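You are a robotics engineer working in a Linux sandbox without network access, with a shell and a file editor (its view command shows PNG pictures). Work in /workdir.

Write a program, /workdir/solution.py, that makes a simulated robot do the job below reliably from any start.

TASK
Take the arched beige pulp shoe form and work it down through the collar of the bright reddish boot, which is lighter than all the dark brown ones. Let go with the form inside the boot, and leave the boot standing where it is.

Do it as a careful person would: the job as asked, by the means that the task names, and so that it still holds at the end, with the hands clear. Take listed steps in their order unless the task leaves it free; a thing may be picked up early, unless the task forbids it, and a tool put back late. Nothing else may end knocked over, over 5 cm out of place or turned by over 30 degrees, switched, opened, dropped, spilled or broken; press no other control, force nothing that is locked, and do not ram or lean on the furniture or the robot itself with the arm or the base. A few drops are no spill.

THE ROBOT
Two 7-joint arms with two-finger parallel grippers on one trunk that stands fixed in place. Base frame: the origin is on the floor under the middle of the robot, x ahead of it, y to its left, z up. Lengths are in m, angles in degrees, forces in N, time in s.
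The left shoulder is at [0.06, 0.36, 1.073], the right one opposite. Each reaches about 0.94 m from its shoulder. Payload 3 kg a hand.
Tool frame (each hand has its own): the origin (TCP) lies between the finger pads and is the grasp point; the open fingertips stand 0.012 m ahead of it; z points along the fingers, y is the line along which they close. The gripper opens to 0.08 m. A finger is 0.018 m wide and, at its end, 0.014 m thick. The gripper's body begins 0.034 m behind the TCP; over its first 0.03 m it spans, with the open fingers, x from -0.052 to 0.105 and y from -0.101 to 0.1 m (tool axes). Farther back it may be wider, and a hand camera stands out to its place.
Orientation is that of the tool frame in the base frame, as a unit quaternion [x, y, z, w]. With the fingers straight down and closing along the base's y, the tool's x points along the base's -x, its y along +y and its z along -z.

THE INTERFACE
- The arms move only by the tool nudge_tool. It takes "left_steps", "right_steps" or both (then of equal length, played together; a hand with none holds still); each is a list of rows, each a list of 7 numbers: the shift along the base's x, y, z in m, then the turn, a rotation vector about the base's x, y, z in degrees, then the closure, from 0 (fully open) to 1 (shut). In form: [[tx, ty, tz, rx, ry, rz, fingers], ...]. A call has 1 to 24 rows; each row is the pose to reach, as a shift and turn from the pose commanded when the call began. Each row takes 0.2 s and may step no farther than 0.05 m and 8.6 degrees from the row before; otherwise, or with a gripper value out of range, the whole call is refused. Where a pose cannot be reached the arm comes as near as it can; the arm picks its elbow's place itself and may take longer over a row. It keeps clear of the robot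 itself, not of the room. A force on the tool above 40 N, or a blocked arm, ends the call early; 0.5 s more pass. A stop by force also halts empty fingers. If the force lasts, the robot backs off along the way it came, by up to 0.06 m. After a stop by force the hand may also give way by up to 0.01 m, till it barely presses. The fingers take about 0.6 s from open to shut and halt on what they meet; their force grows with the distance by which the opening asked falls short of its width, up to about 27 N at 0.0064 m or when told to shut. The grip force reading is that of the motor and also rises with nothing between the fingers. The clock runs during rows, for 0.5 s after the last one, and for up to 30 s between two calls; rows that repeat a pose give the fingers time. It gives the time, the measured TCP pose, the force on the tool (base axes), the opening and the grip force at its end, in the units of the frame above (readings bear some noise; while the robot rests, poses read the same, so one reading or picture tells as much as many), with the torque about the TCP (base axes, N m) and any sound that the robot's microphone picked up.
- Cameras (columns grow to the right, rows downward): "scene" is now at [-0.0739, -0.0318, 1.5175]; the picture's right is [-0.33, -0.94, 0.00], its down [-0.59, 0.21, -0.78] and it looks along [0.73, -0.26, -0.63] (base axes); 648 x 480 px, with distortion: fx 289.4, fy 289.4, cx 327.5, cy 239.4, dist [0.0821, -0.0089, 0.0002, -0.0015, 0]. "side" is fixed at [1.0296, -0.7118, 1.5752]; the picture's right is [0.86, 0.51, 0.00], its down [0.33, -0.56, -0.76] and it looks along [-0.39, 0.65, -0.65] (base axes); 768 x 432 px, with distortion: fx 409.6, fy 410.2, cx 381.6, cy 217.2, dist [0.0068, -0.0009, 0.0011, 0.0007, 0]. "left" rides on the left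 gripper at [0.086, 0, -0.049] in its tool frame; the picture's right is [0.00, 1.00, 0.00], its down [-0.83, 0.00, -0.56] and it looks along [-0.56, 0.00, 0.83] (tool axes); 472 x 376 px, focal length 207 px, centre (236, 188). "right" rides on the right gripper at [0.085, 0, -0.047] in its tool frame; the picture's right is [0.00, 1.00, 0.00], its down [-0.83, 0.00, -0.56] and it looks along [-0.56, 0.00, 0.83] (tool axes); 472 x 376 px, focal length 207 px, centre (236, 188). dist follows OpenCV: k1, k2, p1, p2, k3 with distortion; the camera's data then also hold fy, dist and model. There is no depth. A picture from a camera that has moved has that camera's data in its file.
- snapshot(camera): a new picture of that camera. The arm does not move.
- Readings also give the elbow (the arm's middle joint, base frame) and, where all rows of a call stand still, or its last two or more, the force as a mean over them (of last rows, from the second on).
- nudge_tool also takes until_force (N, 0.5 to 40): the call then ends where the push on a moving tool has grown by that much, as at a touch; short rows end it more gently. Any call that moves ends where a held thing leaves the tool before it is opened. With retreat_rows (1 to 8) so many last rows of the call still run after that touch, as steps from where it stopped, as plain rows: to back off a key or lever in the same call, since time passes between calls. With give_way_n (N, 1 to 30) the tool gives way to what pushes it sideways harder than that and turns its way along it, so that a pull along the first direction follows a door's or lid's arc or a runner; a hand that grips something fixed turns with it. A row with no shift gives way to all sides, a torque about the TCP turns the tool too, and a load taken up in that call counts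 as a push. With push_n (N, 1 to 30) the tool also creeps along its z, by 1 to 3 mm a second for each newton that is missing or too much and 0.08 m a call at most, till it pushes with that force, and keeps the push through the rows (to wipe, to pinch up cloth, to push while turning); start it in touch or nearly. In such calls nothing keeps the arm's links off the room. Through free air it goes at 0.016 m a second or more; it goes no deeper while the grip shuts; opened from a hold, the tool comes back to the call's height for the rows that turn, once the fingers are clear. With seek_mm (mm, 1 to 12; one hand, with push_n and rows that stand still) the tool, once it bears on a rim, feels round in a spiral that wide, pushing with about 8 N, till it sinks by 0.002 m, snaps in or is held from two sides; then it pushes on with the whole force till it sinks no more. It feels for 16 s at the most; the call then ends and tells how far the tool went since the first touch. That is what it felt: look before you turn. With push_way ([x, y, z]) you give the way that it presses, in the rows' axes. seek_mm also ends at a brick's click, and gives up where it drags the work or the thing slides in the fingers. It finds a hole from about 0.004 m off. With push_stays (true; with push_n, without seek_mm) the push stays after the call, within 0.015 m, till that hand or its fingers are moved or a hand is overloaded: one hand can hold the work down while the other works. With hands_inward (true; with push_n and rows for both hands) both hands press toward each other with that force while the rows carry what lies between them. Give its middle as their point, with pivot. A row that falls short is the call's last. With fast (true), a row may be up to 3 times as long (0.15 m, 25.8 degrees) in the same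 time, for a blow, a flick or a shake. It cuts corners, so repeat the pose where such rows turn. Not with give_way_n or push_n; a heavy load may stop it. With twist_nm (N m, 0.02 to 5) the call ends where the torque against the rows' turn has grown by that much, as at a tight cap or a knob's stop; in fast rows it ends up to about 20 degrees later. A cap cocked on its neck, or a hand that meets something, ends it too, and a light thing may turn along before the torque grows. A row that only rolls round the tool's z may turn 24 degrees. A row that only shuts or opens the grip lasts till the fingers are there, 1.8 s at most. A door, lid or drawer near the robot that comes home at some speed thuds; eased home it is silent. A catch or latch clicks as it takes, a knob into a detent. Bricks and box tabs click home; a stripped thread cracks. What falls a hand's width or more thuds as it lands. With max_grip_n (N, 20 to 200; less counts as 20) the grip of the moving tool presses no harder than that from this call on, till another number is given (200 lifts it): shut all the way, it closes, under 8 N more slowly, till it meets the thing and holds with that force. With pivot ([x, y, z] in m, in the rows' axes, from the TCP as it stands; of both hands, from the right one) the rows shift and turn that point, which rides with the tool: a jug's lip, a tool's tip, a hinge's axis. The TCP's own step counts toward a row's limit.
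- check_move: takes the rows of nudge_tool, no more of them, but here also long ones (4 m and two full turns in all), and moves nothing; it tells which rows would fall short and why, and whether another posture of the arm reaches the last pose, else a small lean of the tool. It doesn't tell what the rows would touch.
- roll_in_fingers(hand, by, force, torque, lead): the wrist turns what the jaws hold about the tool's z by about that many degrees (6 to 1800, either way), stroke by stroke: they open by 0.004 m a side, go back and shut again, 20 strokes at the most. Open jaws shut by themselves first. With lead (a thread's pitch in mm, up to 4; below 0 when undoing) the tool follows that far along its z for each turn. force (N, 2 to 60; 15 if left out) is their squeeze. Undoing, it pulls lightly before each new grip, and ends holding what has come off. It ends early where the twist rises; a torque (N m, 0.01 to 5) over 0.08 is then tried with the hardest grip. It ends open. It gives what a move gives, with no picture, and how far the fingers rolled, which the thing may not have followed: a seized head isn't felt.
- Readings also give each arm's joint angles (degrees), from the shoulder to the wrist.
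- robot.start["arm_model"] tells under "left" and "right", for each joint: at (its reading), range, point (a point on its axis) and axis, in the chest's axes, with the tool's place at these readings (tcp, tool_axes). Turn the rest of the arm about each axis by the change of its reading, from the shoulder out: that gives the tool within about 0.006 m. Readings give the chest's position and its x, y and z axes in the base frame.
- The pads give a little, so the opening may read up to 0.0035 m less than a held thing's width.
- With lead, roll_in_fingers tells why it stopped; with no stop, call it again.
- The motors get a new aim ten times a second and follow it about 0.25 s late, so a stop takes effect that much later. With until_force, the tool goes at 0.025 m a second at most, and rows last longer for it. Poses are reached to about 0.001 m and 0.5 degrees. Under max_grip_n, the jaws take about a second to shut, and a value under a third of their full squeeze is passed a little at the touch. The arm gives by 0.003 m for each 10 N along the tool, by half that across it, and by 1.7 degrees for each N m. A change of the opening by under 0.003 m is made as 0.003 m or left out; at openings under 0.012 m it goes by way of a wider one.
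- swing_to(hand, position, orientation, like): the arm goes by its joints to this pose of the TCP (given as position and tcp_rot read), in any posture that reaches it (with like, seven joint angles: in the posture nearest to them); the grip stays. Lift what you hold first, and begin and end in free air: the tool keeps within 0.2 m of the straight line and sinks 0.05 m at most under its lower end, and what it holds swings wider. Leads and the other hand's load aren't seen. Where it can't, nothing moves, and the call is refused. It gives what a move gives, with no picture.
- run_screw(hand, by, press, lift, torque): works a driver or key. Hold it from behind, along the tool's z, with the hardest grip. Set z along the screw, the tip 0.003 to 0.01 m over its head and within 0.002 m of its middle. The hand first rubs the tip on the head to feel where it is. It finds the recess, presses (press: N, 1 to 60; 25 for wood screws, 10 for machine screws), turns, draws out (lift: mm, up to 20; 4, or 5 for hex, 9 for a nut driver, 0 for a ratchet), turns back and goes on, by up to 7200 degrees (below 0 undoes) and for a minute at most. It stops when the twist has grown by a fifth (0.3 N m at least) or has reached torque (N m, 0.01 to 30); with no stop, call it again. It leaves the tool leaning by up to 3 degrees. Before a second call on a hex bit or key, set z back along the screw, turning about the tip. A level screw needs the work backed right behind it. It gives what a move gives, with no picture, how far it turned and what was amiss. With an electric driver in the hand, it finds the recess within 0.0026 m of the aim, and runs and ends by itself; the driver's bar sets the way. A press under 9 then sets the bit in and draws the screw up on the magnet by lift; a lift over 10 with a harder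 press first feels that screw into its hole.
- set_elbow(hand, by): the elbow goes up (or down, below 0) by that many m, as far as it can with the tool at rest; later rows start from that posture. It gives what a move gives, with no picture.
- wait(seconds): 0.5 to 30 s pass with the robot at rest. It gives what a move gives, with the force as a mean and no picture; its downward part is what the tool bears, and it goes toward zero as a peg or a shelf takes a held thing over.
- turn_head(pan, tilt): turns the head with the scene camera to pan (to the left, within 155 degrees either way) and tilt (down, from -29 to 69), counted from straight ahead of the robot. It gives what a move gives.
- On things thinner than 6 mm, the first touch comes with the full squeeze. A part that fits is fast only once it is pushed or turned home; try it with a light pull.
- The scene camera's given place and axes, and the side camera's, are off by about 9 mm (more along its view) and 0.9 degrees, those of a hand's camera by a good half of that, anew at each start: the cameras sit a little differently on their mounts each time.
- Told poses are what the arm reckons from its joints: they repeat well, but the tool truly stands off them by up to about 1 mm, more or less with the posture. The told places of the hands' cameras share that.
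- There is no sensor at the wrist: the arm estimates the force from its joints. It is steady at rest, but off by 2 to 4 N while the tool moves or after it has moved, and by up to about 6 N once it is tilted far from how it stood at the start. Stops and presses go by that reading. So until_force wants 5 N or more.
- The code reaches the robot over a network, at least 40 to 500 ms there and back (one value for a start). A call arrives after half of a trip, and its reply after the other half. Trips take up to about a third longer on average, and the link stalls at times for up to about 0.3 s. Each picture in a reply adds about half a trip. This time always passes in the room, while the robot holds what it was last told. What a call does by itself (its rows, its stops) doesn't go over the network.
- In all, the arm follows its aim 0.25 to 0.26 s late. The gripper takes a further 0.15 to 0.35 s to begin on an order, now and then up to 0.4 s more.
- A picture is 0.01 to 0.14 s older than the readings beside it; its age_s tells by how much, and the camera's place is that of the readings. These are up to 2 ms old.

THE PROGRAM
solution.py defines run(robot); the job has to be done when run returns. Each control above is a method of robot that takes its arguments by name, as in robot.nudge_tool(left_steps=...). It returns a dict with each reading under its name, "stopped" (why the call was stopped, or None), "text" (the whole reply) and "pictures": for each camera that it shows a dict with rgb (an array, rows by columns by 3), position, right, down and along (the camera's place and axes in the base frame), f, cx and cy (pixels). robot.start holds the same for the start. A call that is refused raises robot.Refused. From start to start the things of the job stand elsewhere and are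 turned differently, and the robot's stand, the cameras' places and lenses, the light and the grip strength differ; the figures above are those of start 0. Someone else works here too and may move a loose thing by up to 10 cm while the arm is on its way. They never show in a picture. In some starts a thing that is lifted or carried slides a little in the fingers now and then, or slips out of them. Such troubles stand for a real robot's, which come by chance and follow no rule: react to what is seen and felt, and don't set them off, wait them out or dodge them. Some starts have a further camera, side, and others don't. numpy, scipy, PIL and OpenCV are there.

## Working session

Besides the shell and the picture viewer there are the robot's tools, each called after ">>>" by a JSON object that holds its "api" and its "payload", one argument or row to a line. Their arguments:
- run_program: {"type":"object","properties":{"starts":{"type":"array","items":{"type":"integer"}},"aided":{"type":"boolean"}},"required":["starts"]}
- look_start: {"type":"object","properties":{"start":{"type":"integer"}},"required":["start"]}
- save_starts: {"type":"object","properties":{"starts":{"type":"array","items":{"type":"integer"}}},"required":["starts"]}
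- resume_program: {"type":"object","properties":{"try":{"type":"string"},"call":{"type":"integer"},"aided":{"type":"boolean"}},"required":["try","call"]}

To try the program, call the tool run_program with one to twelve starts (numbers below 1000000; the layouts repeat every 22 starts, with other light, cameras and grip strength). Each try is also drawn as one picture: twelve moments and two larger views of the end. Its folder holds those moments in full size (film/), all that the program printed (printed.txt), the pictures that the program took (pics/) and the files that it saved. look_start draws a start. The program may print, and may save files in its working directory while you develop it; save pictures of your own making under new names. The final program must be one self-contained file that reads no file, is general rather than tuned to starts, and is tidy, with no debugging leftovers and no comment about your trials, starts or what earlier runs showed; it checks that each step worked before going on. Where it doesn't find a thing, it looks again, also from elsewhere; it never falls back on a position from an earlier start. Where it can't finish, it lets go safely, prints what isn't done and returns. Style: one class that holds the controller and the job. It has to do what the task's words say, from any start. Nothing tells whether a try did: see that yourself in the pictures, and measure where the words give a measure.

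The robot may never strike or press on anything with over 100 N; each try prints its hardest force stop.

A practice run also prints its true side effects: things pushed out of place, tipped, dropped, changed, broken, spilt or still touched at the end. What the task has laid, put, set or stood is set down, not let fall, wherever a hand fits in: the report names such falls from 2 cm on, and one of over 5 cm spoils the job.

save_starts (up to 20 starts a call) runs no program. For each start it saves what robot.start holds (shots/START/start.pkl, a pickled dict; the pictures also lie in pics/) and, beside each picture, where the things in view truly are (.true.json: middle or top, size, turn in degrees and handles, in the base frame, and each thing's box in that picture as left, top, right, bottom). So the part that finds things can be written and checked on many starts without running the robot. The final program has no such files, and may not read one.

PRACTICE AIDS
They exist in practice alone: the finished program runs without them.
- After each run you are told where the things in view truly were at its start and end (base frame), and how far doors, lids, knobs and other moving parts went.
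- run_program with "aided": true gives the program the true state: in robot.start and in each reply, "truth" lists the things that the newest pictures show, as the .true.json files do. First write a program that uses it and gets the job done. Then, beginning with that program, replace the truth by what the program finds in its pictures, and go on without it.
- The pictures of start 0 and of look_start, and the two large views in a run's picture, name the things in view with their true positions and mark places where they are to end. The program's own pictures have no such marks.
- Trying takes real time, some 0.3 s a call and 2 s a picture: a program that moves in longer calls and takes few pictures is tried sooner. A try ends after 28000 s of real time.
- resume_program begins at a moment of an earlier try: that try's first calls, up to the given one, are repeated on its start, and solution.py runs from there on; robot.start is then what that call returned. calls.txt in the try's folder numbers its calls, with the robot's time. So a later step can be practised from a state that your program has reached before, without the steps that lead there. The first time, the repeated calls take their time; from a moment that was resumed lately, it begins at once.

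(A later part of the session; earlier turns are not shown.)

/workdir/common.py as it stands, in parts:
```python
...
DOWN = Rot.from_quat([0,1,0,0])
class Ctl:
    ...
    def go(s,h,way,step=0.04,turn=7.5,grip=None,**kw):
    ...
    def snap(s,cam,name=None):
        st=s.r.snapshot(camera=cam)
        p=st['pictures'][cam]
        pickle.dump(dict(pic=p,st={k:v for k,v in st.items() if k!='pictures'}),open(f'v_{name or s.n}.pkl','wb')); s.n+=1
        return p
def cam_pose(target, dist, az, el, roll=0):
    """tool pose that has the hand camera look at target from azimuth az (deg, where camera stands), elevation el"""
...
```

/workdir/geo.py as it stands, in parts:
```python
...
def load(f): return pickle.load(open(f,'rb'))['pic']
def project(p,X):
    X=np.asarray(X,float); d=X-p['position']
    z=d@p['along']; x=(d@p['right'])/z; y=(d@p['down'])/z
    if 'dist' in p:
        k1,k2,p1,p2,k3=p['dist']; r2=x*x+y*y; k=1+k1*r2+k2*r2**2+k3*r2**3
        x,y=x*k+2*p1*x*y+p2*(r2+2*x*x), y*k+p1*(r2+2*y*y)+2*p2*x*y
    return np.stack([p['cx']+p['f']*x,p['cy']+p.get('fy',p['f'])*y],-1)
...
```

View /workdir/pics/a.png

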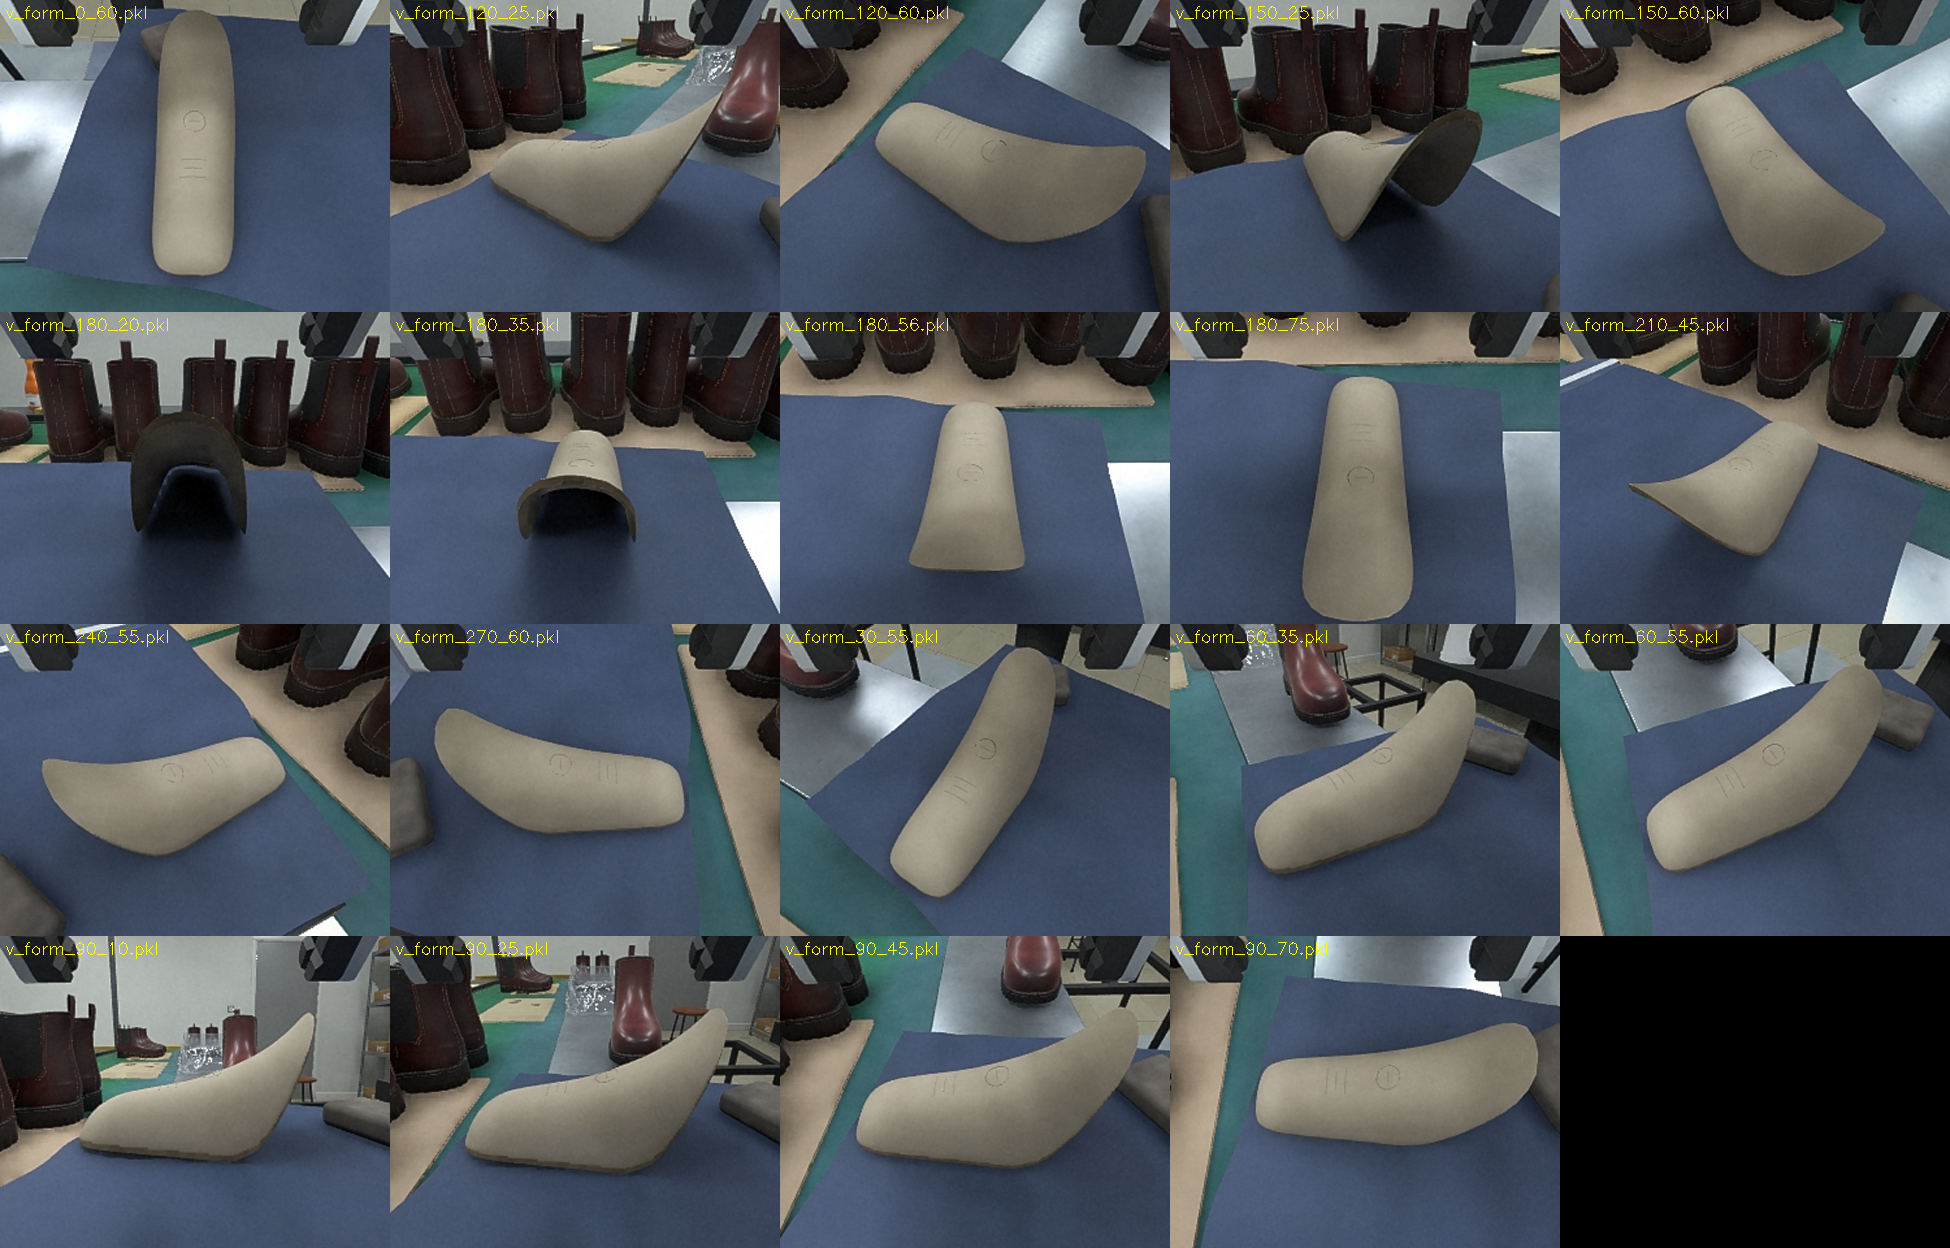

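View /workdir/pics/b.png

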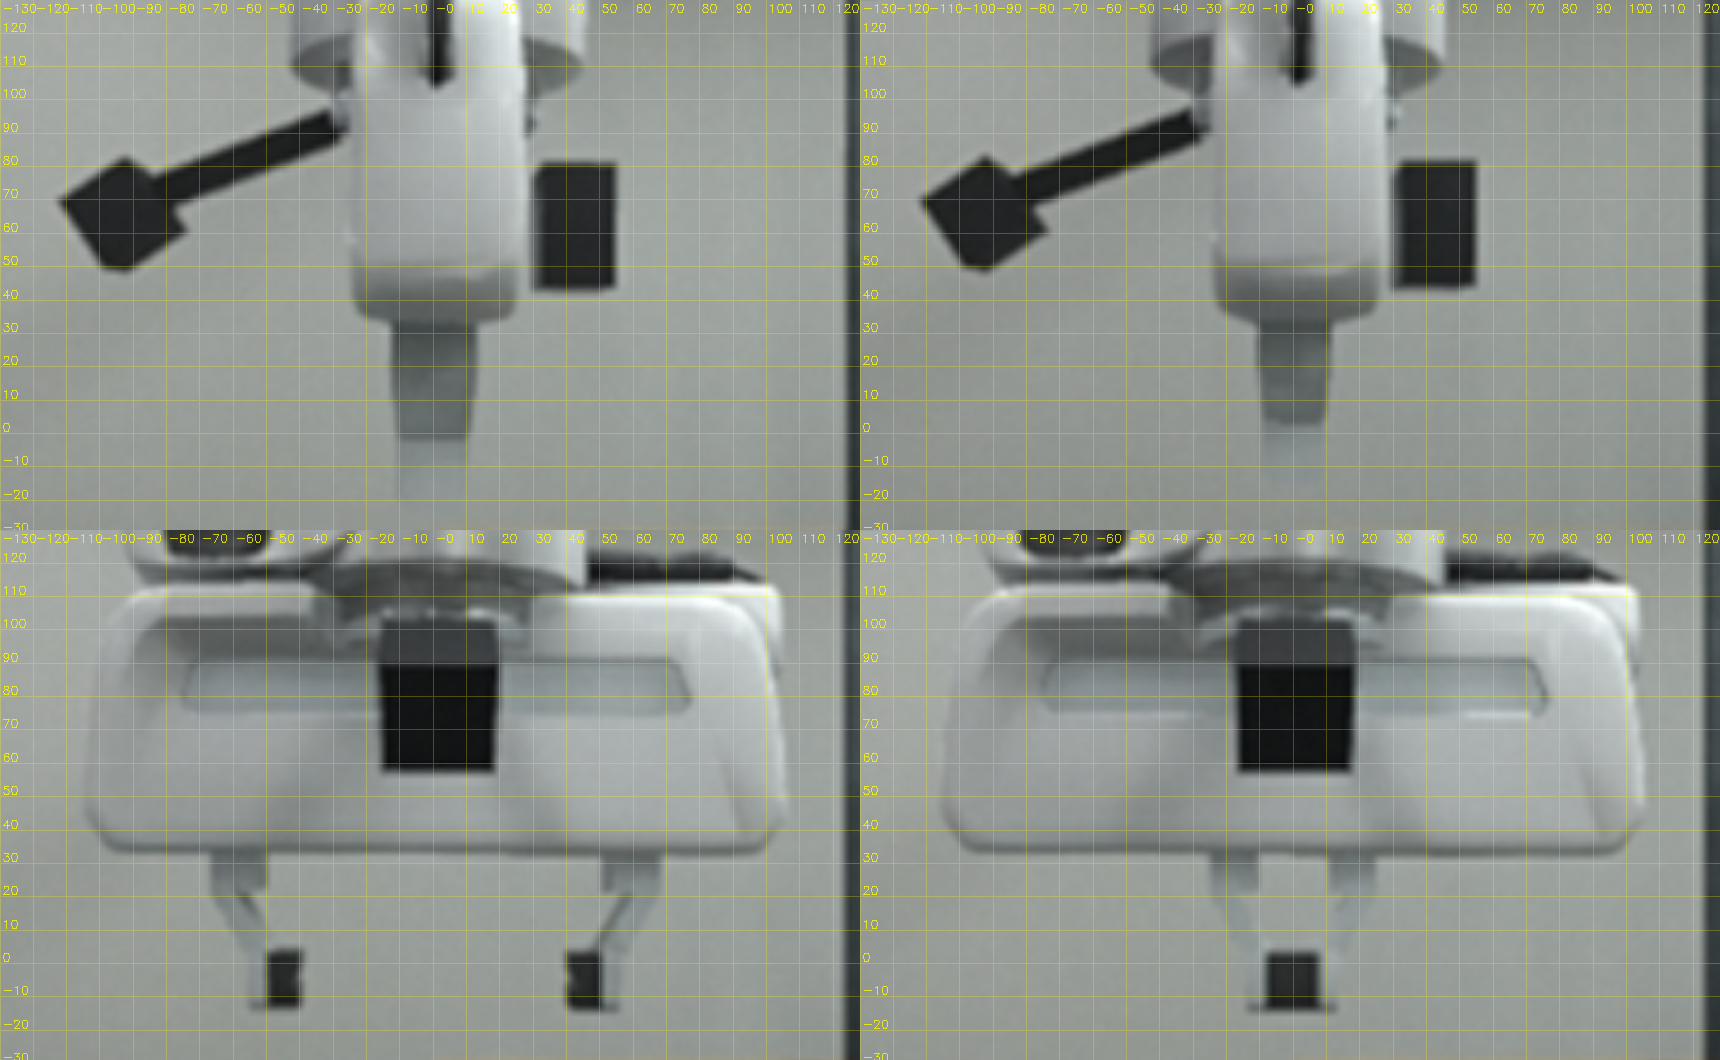

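```bash
cd /workdir; cat > fitlib.py <<'EOF'
from geo import *
from scipy.interpolate import CubicSpline
from scipy.spatial import cKDTree
from scipy.optimize import least_squares
from scipy.ndimage import map_coordinates, gaussian_filter
def corrected(p,e):
    """e: shift (m, cam axes), rotvec (cam axes)"""
    C=np.column_stack([p['right'],p['down'],p['along']]); q=dict(p)
    q['position']=p['position']+C@e[:3]
    C=C@Rot.from_rotvec(e[3:6]).as_matrix()
    q['right'],q['down'],q['along']=C.T
    return q
def outline(p,grids,S=3,stride=6):
    """returns (idx of vertex, normal, offset)"""
    H,W=p['rgb'].shape[:2]
    uvs=[project(p,g) for g in grids]
    m=np.zeros((H*S,W*S),np.uint8)
    for uv in uvs:
        q=np.round((uv*S-.5)*16).astype(np.int32)
        quads=np.stack([q[:-1,:-1],q[1:,:-1],q[1:,1:],q[:-1,1:]],2).reshape(-1,4,2)
        for k in quads: cv2.fillConvexPoly(m,k,1,8,4)
    cs,_=cv2.findContours(m,cv2.RETR_EXTERNAL,cv2.CHAIN_APPROX_NONE)
    c=max(cs,key=len)[:,0].astype(float)
    from scipy.ndimage import gaussian_filter1d
    c=gaussian_filter1d(c,3,axis=0,mode='wrap')
    t=np.roll(c,-4,0)-np.roll(c,4,0); n=np.stack([-t[:,1],t[:,0]],1); n/=np.linalg.norm(n,axis=1)[:,None]+1e-9
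    c=(c+.5)/S
    c,n=c[::stride],n[::stride]
    allv=np.concatenate([u.reshape(-1,2) for u in uvs])
    _,i=cKDTree(allv).query(c)
    off=((c-allv[i])*n).sum(1)
    ok=(c[:,0]>3)&(c[:,0]<W-3)&(c[:,1]>3)&(c[:,1]<H-3)
    return i[ok],n[ok],off[ok],c[ok],m
def sample(im,pts):
    pts=pts.astype(np.float32)
    return cv2.remap(im,pts[...,0]-.5,pts[...,1]-.5,cv2.INTER_LINEAR,borderMode=cv2.BORDER_REPLICATE)
def find_edges(score,rgb,c,n,R):
    t=np.arange(-R-3,R+3.01,.5)
    pts=c[:,None]+t[None,:,None]*n[:,None]
    s=sample(score,pts); col=sample(rgb,pts)
    k=6
    cs=np.cumsum(np.pad(s,((0,0),(1,0))),1)
    j=np.arange(k,len(t)-k)
    step=((cs[:,j]-cs[:,j-k])-(cs[:,j+k+1]-cs[:,j+1]))/k
    b=(step*np.exp(-.5*(t[j]/(1.5*R))**2)).argmax(1); r=np.arange(len(c)); q=step[r,b]; b=j[b]
    ci=(col[r,b-4]+col[r,b-5])/2; co=(col[r,b+4]+col[r,b+5])/2; d=ci-co
    w=b[:,None]+np.arange(-4,5)
    a=np.clip(((col[r[:,None],w]-co[:,None])*d[:,None]).sum(-1)/((d*d).sum(-1)[:,None]+1e-6),0,1)
    pos=t[b]-2.25+a.sum(1)*.5
    return pos,q
EOF
cat > fitform.py <<'EOF'
from fitlib import *
import glob
files=sorted(glob.glob('runs/004_start1/v_form*')+glob.glob('runs/003_start1/v_form*'))
pics=[load(f) for f in files]
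def score(p):
    f=cv2.GaussianBlur(p['rgb'].astype(np.float32),(0,0),.6)+4; R,G,B=f.transpose(2,0,1)
    a=np.log(R/B); b=np.log(R/G)
    return (np.clip((a-0.02)/.1,0,1)*np.clip((0.17-b)/.05,0,1)*np.clip((b+.05)/.04,0,1)).astype(np.float32)
for p in pics: p['s']=score(p); p['f32']=p['rgb'].astype(np.float32)
NU,NV=8,5
xr=[-77,-62,-40,-10,25,55,71,77]; zr=[97,79,64,52,44,37,24,3]
xb=[-30,-18,-3,17,40,60,72,77]; w=[33,33,32,30,28,26,23,15]
G=np.zeros((NU,NV,3))
for i in range(NU):
    for j,th in enumerate(np.radians([0,22,45,68,90])):
        s=np.sin(th)**.9
        G[i,j]=[xb[i]+(xr[i]-xb[i])*s**.85,w[i]*np.cos(th)**.7 if j<4 else 0,zr[i]*s+1]
G/=1000
Bu=CubicSpline(np.arange(NU),np.eye(NU),bc_type='natural')(np.linspace(0,NU-1,57))
Bv=CubicSpline(np.arange(2*NV-1),np.eye(2*NV-1),bc_type='natural')(np.linspace(0,2*NV-2,49))
def surf(G):
    G=G.copy(); G[:,-1,1]=0
    F=np.concatenate([G,G[:,-2::-1]*[1,-1,1]],1)
    return np.einsum('ai,bj,ijk->abk',Bu,Bv,F,optimize=True)
def world(S,q):
    return S@(Rot.from_euler('z',np.radians(-2)+q[0])*Rot.from_euler('x',q[1])).as_matrix().T+[0.762,0.186+q[2],0.815]
x=np.r_[G.ravel(),np.zeros(9)]; G0=G.copy()
for it,R in enumerate([10,8,6,5,4,3,3,3]):
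    Sx=world(surf(x[:-9].reshape(G.shape)),x[-9:-6]); obs=[]
    for p in pics:
        i,n,off,c,m=outline(corrected(p,x[-6:]),[Sx])
        pos,q=find_edges(p['s'],p['f32'],c,n,R); ok=q>.4
        obs.append((i[ok],n[ok],(c+n*(pos-off)[:,None])[ok],c))
    def res(x):
        g=x[:-9].reshape(G.shape); W=world(surf(g),x[-9:-6]).reshape(-1,3); r=[]
        for p,(i,n,tg,_) in zip(pics,obs): r.append(((project(corrected(p,x[-6:]),W[i])-tg)*n).sum(1))
        d=g-G0
        r+= [d.ravel()*80,np.diff(d,2,0).ravel()*300,np.diff(d,2,1).ravel()*300,x[-6:-3]*200,x[-3:]*100]
        return np.concatenate(r)
    s=least_squares(res,x,loss='soft_l1',f_scale=.5,max_nfev=8,x_scale=.001); x=s.x
    N=sum(len(o[0]) for o in obs); print(it,N,np.median(np.abs(s.fun[:N])),(x[-9:]*[57.3,57.3,1e3,1e3,1e3,1e3,57.3,57.3,57.3]).round(2))
g=x[:-9].reshape(G.shape); S=surf(g); np.savez('form_model.npz',G=g,S=S,e=x[-6:],q=x[-9:-6])
np.set_printoptions(linewidth=200,suppress=True); print((g*1000).round(1).reshape(NU,-1)); print(S.reshape(-1,3).min(0),S.reshape(-1,3).max(0))
ims=[]
for p,o in list(zip(pics,obs))[7:]:
    im=cv2.resize(p['rgb'][:,:,::-1],None,fx=2,fy=2,interpolation=cv2.INTER_CUBIC)
    for c in o[3]: cv2.circle(im,tuple((c*2-.5).round().astype(int)),0,(0,0,255))
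    for c in o[2]: cv2.circle(im,tuple((c*2-.5).round().astype(int)),0,(0,255,0))
    ims.append(im[190:570,272:672][::-1,::-1])
cv2.imwrite('pics/a.png',np.vstack([np.hstack(ims[r:r+5]) for r in range(0,20,5)]))
EOF
time python3 fitform.py
```

```text
0 4611 0.6091531466508231 [ 0.09  0.06  1.09 -1.84 -0.54  4.08  0.05 -0.05  0.07]
1 4769 0.30815685536861986 [ 0.41  0.48  1.59 -2.16 -0.93  3.27  0.1   0.03  0.31]
2 4761 0.2685575038567175 [ 0.38  0.56  1.59 -2.19 -0.97  3.41  0.14  0.03  0.28]
3 4748 0.25549710782090307 [ 0.37  0.58  1.6  -2.15 -0.94  3.47  0.15  0.02  0.29]
4 4726 0.2480259825203055 [ 0.37  0.57  1.6  -2.16 -0.98  3.44  0.13  0.02  0.29]
5 4711 0.24037375914507036 [ 0.38  0.6   1.61 -2.21 -0.96  3.36  0.13  0.04  0.27]
6 4712 0.24217262572544615 [ 0.39  0.57  1.6  -2.22 -0.99  3.44  0.12  0.04  0.27]
7 4707 0.23878490966504798 [ 0.4   0.58  1.6  -2.23 -1.    3.42  0.12  0.04  0.26]
[[-40.9  34.   10.5 -57.   31.4  37.  -71.   25.2  70.9 -77.3  14.7  90.2 -78.7  -3.1  95.6]
 [-25.1  34.    2.6 -40.4  32.   29.2 -53.   24.9  56.1 -61.7  13.9  75.5 -70.1  -2.6  81.3]
 [ -9.6  33.    2.8 -24.2  31.6  22.2 -32.8  24.8  45.  -40.   15.4  60.2 -44.2  -1.8  67. ]
 [ 11.3  31.2   3.6   1.1  30.6  17.8  -4.4  24.   36.1  -9.1  14.9  47.7 -11.4  -1.3  52.6]
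 [ 35.8  29.4   4.5  31.1  29.6  14.8  28.6  22.8  30.7  26.5  13.6  40.4  25.7  -1.2  43.6]
 [ 58.4  26.9   5.2  58.3  28.2  12.8  58.3  21.8  25.9  57.5  13.   34.2  56.8  -1.   37.3]
 [ 73.2  23.3   5.6  75.7  23.6  11.7  76.2  19.5  16.7  74.9  12.1  23.3  74.1  -0.5  26.6]
 [ 79.7  15.9   5.1  80.6  15.4   8.4  81.5  13.1  10.9  82.    8.4  11.8  82.    0.2  12.7]]
[-0.0786545  -0.03406758  0.00200262] [0.08206812 0.03406758 0.09557764]
real	0m15.606s
user	0m24.000s
sys	0m0.473s
```

View /workdir/pics/a.png

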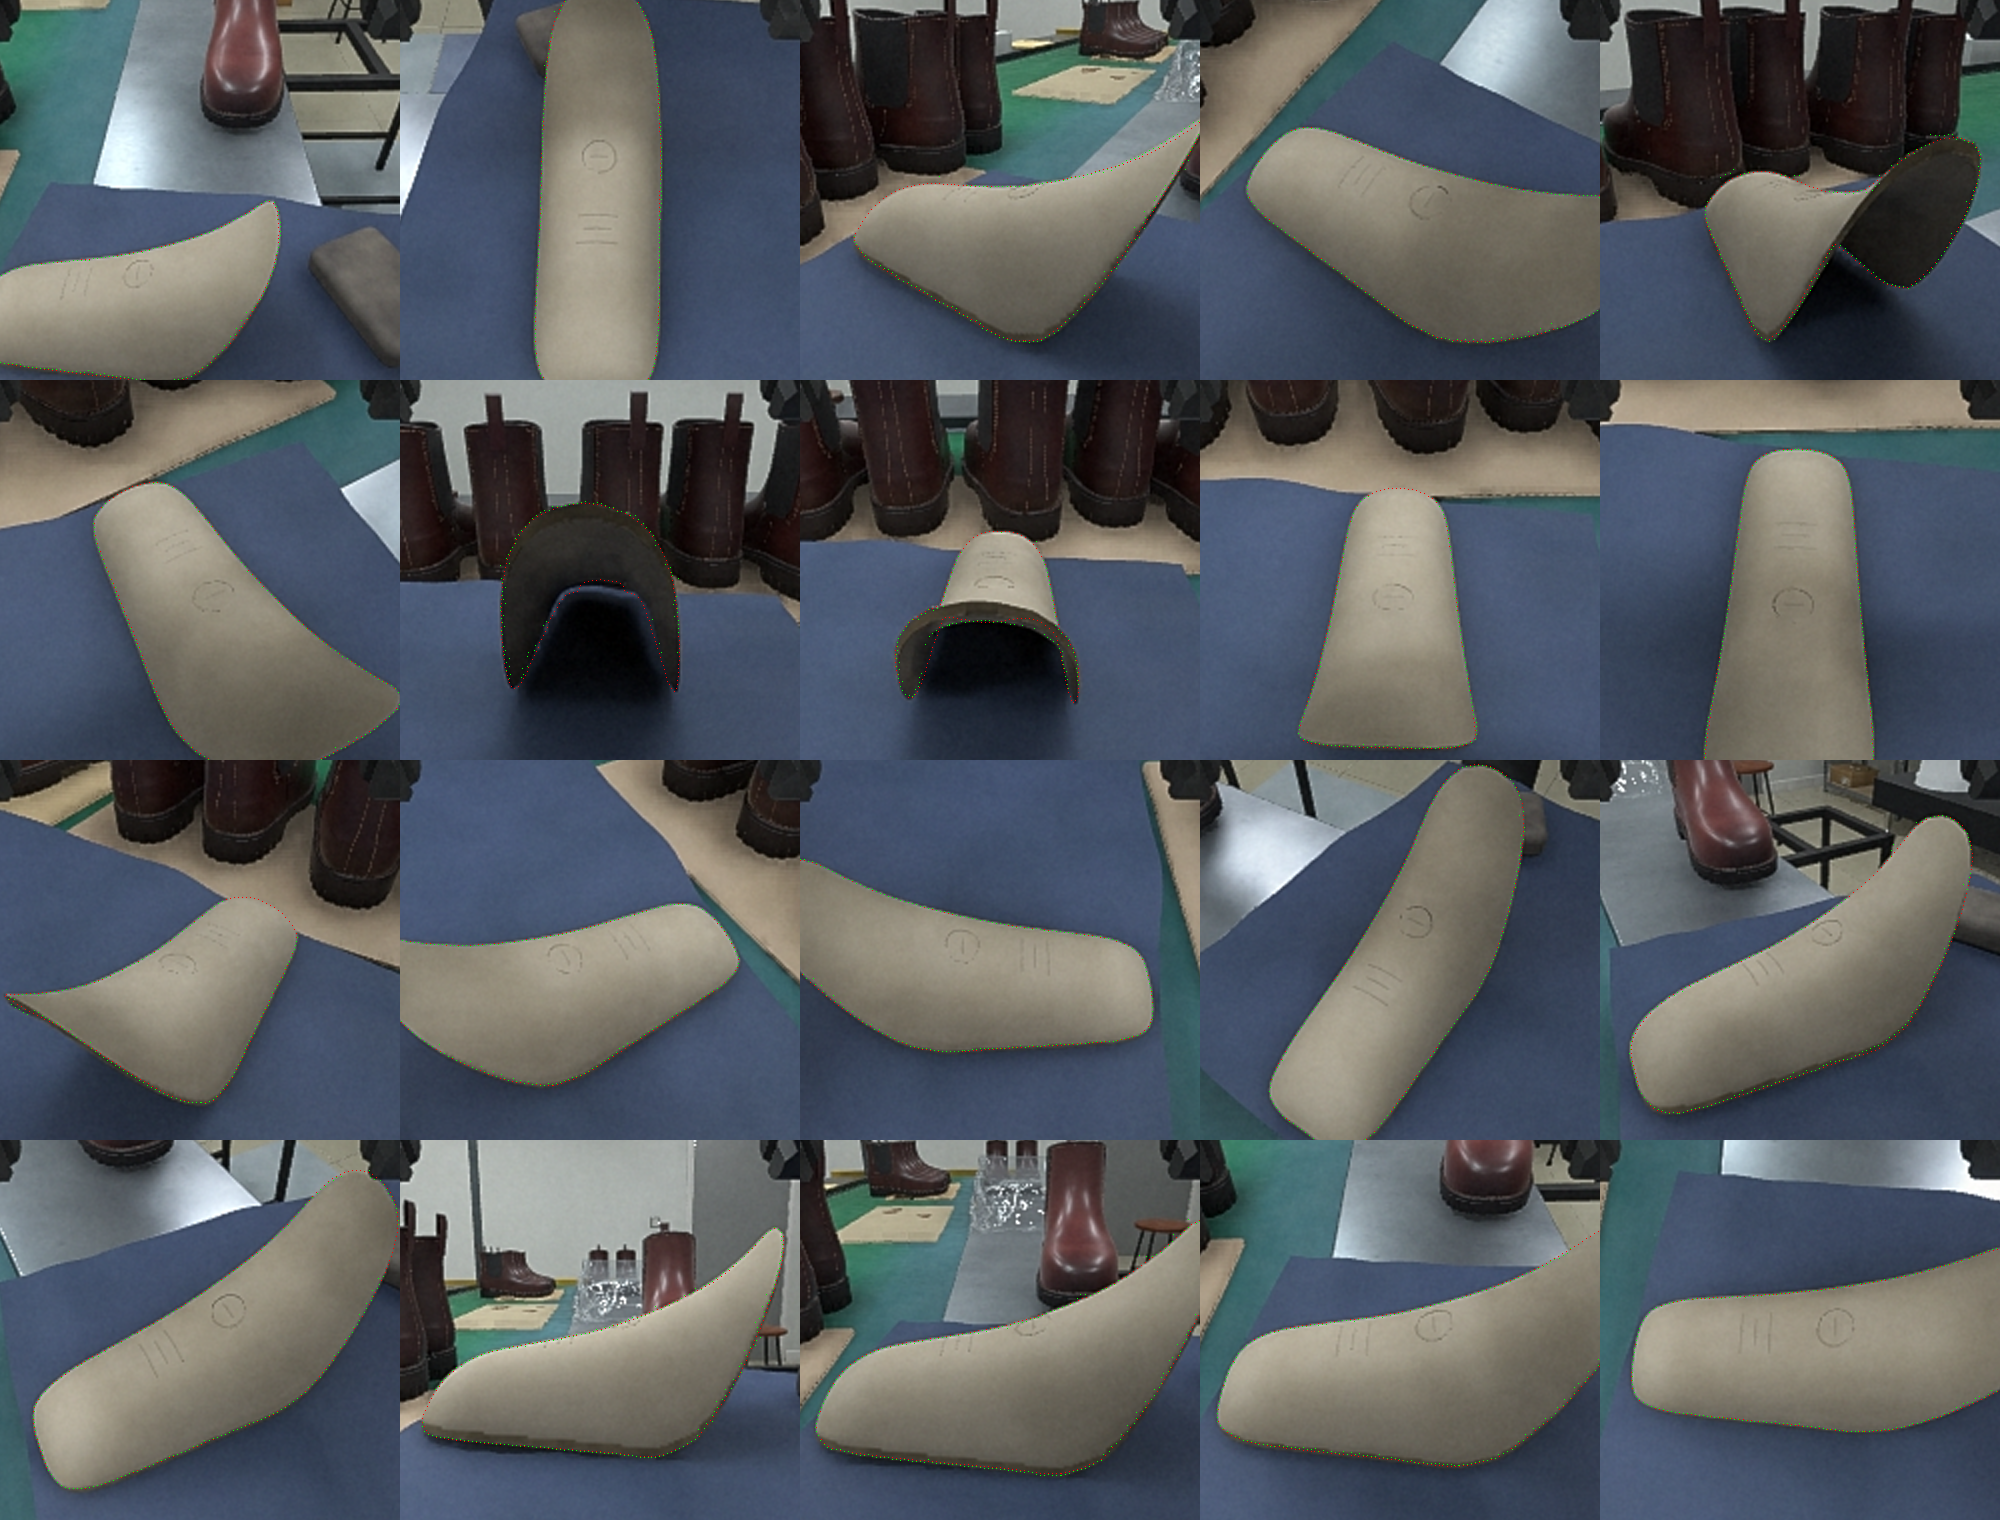

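```bash
cd /workdir; python3 - <<'EOF'
s=open('fitform.py').read()
a=s.index('NU,NV=8,5'); b=s.index('def world')
s=s[:a]+'''NU=8
G=np.array([[-25,-15,-3,15,38,60,73,80],[-78,-62,-40,-10,25,56,74,82],[34,34,33,31,29.5,27.5,23,15],[96,79,64,52,44,37,26,11],[2,2,2,3,4,5,5,5],[.5,.55,.6,.7,.8,.8,.8,.8],[.92]*8]).T
G[:,:5]/=1000; G[:,5:]/=30
def surf(G):
    xb,xr,w,h,zb,p,e=CubicSpline(np.arange(NU),G,bc_type='natural')(np.linspace(0,NU-1,57)).T[:,:,None]
    t=np.linspace(-1,1,61); th=np.pi/2*np.sin(t*np.pi/2)*.5+np.pi/2*t*.5
    s=np.clip(np.cos(th),0,1)**(e*30)
    return np.stack([xb+(xr-xb)*s**(p*30),w*np.sign(th)*np.abs(np.sin(th))**(e*30),zb+(h-zb)*s],-1)
'''+s[b:]
s=s.replace("np.diff(d,2,1).ravel()*300,","np.diff(g[:,5:],1,0).ravel()*500,")
s=s.replace("print((g*1000).round(1).reshape(NU,-1))","print((g*[1e3,1e3,1e3,1e3,1e3,30,30]).round(2)); print((S[::2,30]*1000).round(1)[:14,[0,2]].T)")
open('fitform2.py','w').write(s)
EOF
time python3 fitform2.py
cp common.py solution.py
cat >> solution.py <<'EOF'
def run(robot):
    c=Ctl(robot)
    T={t['name']:t for t in robot.start['truth']}
    b=np.array(T['reddish left boot']['centre']); y=np.radians(T['reddish left boot']['yaw'])
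    col=b+np.array([-np.cos(y),-np.sin(y),0])*0.04; col[2]=0.89
    c.go('left',[((0.45,0.45,1.2),DOWN)])
    for az,el,d in [(180,70,0.22),(180,90,0.22),(140,70,0.22),(90,70,0.22),(90,45,0.26),(90,30,0.3),(60,40,0.28),(120,40,0.27),(135,25,0.3),(150,50,0.25),(200,55,0.24),(240,55,0.24),(230,35,0.28),(270,30,0.28),(270,50,0.24),(270,80,0.22),(300,45,0.26),(330,50,0.24),(360,55,0.24)]:
        p,R=cam_pose(col,d,az,el)
        print(az,el,p.round(3),c.go('right',[(p,R)]))
        c.snap('right',f'boot_{az}_{el}')
EOF
```

```text
0 4660 0.4553703835341046 [ 0.14  0.07  1.23 -1.84 -1.3   2.24  0.04 -0.07  0.13]
1 4779 0.3532404725086302 [ 0.32  0.65  1.64 -2.2  -0.88  3.15  0.15  0.04  0.26]
2 4763 0.3239984907957261 [ 0.32  0.7   1.66 -2.23 -0.9   3.09  0.13  0.05  0.24]
3 4757 0.31806941437409747 [ 0.3   0.72  1.68 -2.21 -0.89  3.08  0.13  0.04  0.25]
4 4727 0.29800000242954316 [ 0.3   0.71  1.67 -2.22 -0.93  3.08  0.12  0.04  0.26]
5 4692 0.2836528145466918 [ 0.36  0.7   1.67 -2.28 -1.03  3.12  0.09  0.07  0.21]
6 4688 0.282680691257445 [ 0.35  0.71  1.68 -2.28 -1.    3.13  0.09  0.06  0.23]
7 4690 0.2823113442600542 [ 0.36  0.68  1.66 -2.29 -0.98  3.14  0.09  0.07  0.22]
[[-23.14 -78.83  31.88  95.34   0.68   0.51   0.76]
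 [-21.44 -59.96  34.08  77.02   2.92   0.36   0.85]
 [-14.64 -37.19  33.23  63.44   2.39   0.41   0.89]
 [ -2.68  -5.24  32.32  50.92   3.19   0.5    0.93]
 [ 14.35  30.17  30.95  43.25   3.65   0.58   0.95]
 [ 35.33  61.12  29.62  35.77   4.78   0.59   0.92]
 [ 67.14  76.58  26.23  23.47   6.25   0.59   0.9 ]
 [ 77.55  82.17  19.12  12.46   8.38   0.6    0.89]]
[[-78.8 -74.2 -69.6 -64.8 -60.  -54.9 -49.5 -43.7 -37.2 -30.  -22.2 -13.9  -5.2   3.6]
 [ 95.3  90.5  85.7  81.2  77.   73.3  69.9  66.7  63.4  60.1  56.8  53.7  50.9  48.6]]
[-0.07882782 -0.03411371  0.00067694] [0.08217403 0.03411371 0.09534193]
real	0m9.993s
user	0m12.786s
sys	0m0.304s
```

>>> {"api": "run_program", "payload": {
  "starts": [1],
  "aided": true
}}

```text
start 1: the program ran to its end; ended at 35 s after 39 calls; force stops 0; side effects: none; picture: runs/005_start1/film.png
truly, at the start (base frame, m): pulp shoe form middle [0.762, 0.186, 0.864], turned -2.0 degrees; reddish left boot middle [0.659, -0.206, 0.859], turned 87.0 degrees; crepe rubber block middle [0.609, 0.171, 0.827], turned -66.0 degrees; wrapping sheet middle [0.71, 0.283, 0.816], its own corners [[0.578, 0.51, 0.818], [0.536, 0.105, 0.817], [0.834, 0.064, 0.818], [0.877, 0.469, 0.816]], 100% lying open
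truly, at the end (base frame, m): pulp shoe form middle [0.762, 0.186, 0.864], turned -2.0 degrees; reddish left boot middle [0.659, -0.206, 0.859], turned 87.0 degrees; dark right boot middle [1.075, -0.145, 0.853], turned -10.0 degrees
180 70 [ 0.653 -0.246  1.029] True
180 90 [ 0.701 -0.246  1.022] True
140 70 [ 0.654 -0.243  1.029] True
90 70 [ 0.657 -0.242  1.029] True
90 45 [ 0.657 -0.155  1.043] True
90 30 [ 0.657 -0.084  1.034] True
60 40 [ 0.716 -0.143  1.047] True
120 40 [ 0.601 -0.149  1.041] True
135 25 [ 0.534 -0.123  1.019] True
150 50 [ 0.596 -0.211  1.042] True
200 55 [ 0.609 -0.264  1.04 ] True
240 55 [ 0.631 -0.291  1.04 ] True
230 35 [ 0.572 -0.347  1.036] True
270 30 [ 0.657 -0.391  1.024] True
270 50 [ 0.657 -0.31   1.035] True
270 80 [ 0.657 -0.226  1.028] True
300 45 [ 0.702 -0.325  1.043] True
330 50 [ 0.713 -0.278  1.035] True
360 55 [ 0.708 -0.246  1.04 ] True
```

```bash
cd /workdir; cat > fitboot.py <<'EOF'
from fitlib import *
import glob
files=sorted(glob.glob('runs/005_start1/v_boot*')+glob.glob('runs/003_start1/v_boot*'))
pics=[load(f) for f in files]
def score(p):
    f=cv2.GaussianBlur(p['rgb'].astype(np.float32),(0,0),.6)+4; R,G,B=f.transpose(2,0,1)
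    red=np.clip((np.log(R/G)-.08)/.15,0,1); dark=np.clip((75-f.max(2))/30,0,1)
    return np.maximum(red,dark).astype(np.float32)
for p in pics: p['s']=score(p); p['f32']=p['rgb'].astype(np.float32)
# z, back, front, half width, egg, y, lean
G=np.array([[0,-128,100,42,.15,0,0],[12,-131,130,45,.15,0,0],[26,-131,134,45,.15,0,0],[42,-133,130,43,.12,0,0],[56,-134,112,41,.08,0,0],[68,-133,70,40,.04,0,0],[80,-131,36,39,0,0,0],[98,-128,10,37,0,0,0],[120,-127,-1,36,0,0,0],[145,-127,-6,36.5,0,0,0],[168,-130,-7,37.5,0,0,0]],float)
G=np.c_[G,[.8,.8,.8,.8,.82,.85,.9,.95,1,1,1]]
SC=np.array([1e3,1e3,1e3,1e3,30,1e3,1e3,30]); G/=SC
NU=len(G); Z=G[:,0].copy()
from scipy.interpolate import PchipInterpolator
def surf(G,top):
    G=G.copy(); G[:-1,0]=Z[:-1]
    z,xb,xf,w,egg,y0,y1,e=CubicSpline(np.arange(NU),G,bc_type='natural')(np.linspace(0,NU-1,61)).T[:,:,None]
    ph=np.linspace(0,2*np.pi,121); c=np.sign(np.cos(ph))*np.abs(np.cos(ph))**(e*30); s=np.sign(np.sin(ph))*np.abs(np.sin(ph))**(e*30)
    k=np.clip((z-.12)/(z[-1]-.12),0,1)
    return np.stack([(xb+xf)/2+(xf-xb)/2*c, w*s*(1+egg*30*c)+y0+y1*c, z+k*(top[0]*c+top[1]*c*c)],-1)
def world(S,q):
    return S@Rot.from_euler('z',np.radians(87)+q[0]).as_matrix().T+[0.659,-0.206,0.76]
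x=np.r_[G.ravel(),.002,.004,np.zeros(7)]; G0=G.copy()
for it,R in enumerate([8,6,5,4,3,3,3,3]):
    Sx=world(surf(x[:-9].reshape(G.shape),x[-9:-7]),x[-7:-6]); obs=[]
    for p in pics:
        pc=corrected(p,x[-6:])
        i,n,off,c,m=outline(pc,[Sx])
        pos,q=find_edges(p['s'],p['f32'],c,n,R); ok=(q>.5)&(c[:,1]<250)
        V=surf(x[:-9].reshape(G.shape),x[-9:-7]).reshape(-1,3)[i]
        ok&=~((V[:,0]<-.118)&(V[:,2]>.135))
        obs.append((i[ok],n[ok],(c+n*(pos-off)[:,None])[ok],c))
    def res(x):
        g=x[:-9].reshape(G.shape); W=world(surf(g,x[-9:-7]),x[-7:-6]).reshape(-1,3); r=[]
        for p,(i,n,tg,_) in zip(pics,obs): r.append(((project(corrected(p,x[-6:]),W[i])-tg)*n).sum(1))
        d=g-G0
        r+= [d.ravel()*60,np.diff(d,2,0).ravel()*200,np.diff(d[:,4:],1,0).ravel()*800,g[-4:,4]*3000,g[-4:,6]*3000,x[-6:-3]*200,x[-3:]*100,x[-7:-6]*100]
        return np.concatenate(r)
    s=least_squares(res,x,loss='soft_l1',f_scale=.5,max_nfev=8,x_scale=.001); x=s.x
    N=sum(len(o[0]) for o in obs); print(it,N,np.median(np.abs(s.fun[:N])),(x[-9:]*[1e3,1e3,57.3,1e3,1e3,1e3,57.3,57.3,57.3]).round(2))
g=x[:-9].reshape(G.shape); g[:-1,0]=Z[:-1]; S=surf(g,x[-9:-7]); np.savez('boot_model.npz',G=g,S=S,e=x[-6:],top=x[-9:-7])
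np.set_printoptions(linewidth=200,suppress=True); print((g*SC).round(2)); print(S.reshape(-1,3).min(0),S.reshape(-1,3).max(0))
ims=[]
for p,o in list(zip(pics,obs))[7:]:
    im=cv2.resize(p['rgb'][:,:,::-1],None,fx=2,fy=2,interpolation=cv2.INTER_CUBIC)
    for c in o[3]: cv2.circle(im,tuple((c*2-.5).round().astype(int)),0,(0,0,255))
    for c in o[2]: cv2.circle(im,tuple((c*2-.5).round().astype(int)),0,(0,255,0))
    for c in project(corrected(p,x[-6:]),world(S[-1],x[-7:-6])): cv2.circle(im,tuple((c*2-.5).round().astype(int)),0,(0,255,255))
    ims.append(im[190:570,272:672][::-1,::-1])
cv2.imwrite('pics/a.png',np.vstack([np.hstack(ims[r:r+5]) for r in range(0,20,5)]))
EOF
time python3 fitboot.py
```

```text
0 5279 0.6036965885923744 [ 2.43  9.47 -0.11  1.07  0.4  -0.75 -0.05 -0.05 -0.17]
1 5341 0.42147527369624416 [ 1.35  9.02 -0.13  0.56 -0.43  1.81 -0.23  0.06 -0.48]
2 5375 0.3776051198478199 [ 1.42  8.83 -0.1   0.64 -0.7   2.83 -0.32  0.05 -0.49]
3 5324 0.35433587383089 [ 1.43  8.84 -0.12  0.66 -0.85  3.13 -0.35  0.05 -0.47]
4 5261 0.32210115449841403 [ 1.42  8.78  0.09  0.62 -0.95  3.1  -0.38  0.05 -0.48]
5 5248 0.3184749105057908 [ 1.44  8.78  0.11  0.55 -0.92  3.47 -0.38  0.07 -0.5 ]
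6 5256 0.31077721138874315 [ 1.44  8.8   0.16  0.57 -1.01  3.46 -0.4   0.07 -0.49]
7 5266 0.3115235439297298 [ 1.44  8.8   0.17  0.58 -1.04  3.4  -0.41  0.06 -0.49]
[[   0.   -127.39  108.14   40.21    0.03    5.59    5.02    0.59]
 [  12.   -130.35  132.87   45.33    0.57    1.87   -6.25    1.01]
 [  26.   -129.42  116.79   44.      0.25    3.5    -2.35    0.75]
 [  42.   -127.47  125.86   42.96    0.23    2.85   -6.42    0.8 ]
 [  56.   -129.71  118.51   41.2     0.24    2.42   -6.04    0.82]
 [  68.   -128.92   85.04   37.96    0.14    2.38   -2.21    0.8 ]
 [  80.   -126.55   45.2    38.02   -0.06    1.71    0.26    0.85]
 [  98.   -123.99   16.2    38.62   -0.03    1.8    -0.      0.9 ]
 [ 120.   -121.97    0.3    38.84   -0.01    1.91    0.23    0.95]
 [ 145.   -122.39   -6.13   38.16   -0.01    1.79   -0.14    0.98]
 [ 165.26 -126.18   -8.97   37.21    0.      1.32   -0.25    0.93]]
[-0.13048593 -0.05170294  0.        ] [0.13286905 0.05077365 0.17550637]/workdir/fitboot.py:19: RuntimeWarning: divide by zero encountered in power
  ph=np.linspace(0,2*np.pi,121); c=np.sign(np.cos(ph))*np.abs(np.cos(ph))**(e*30); s=np.sign(np.sin(ph))*np.abs(np.sin(ph))**(e*30)
/workdir/fitboot.py:19: RuntimeWarning: invalid value encountered in multiply
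  ph=np.linspace(0,2*np.pi,121); c=np.sign(np.cos(ph))*np.abs(np.cos(ph))**(e*30); s=np.sign(np.sin(ph))*np.abs(np.sin(ph))**(e*30)

real	0m19.238s
user	0m23.856s
sys	0m0.488s
```

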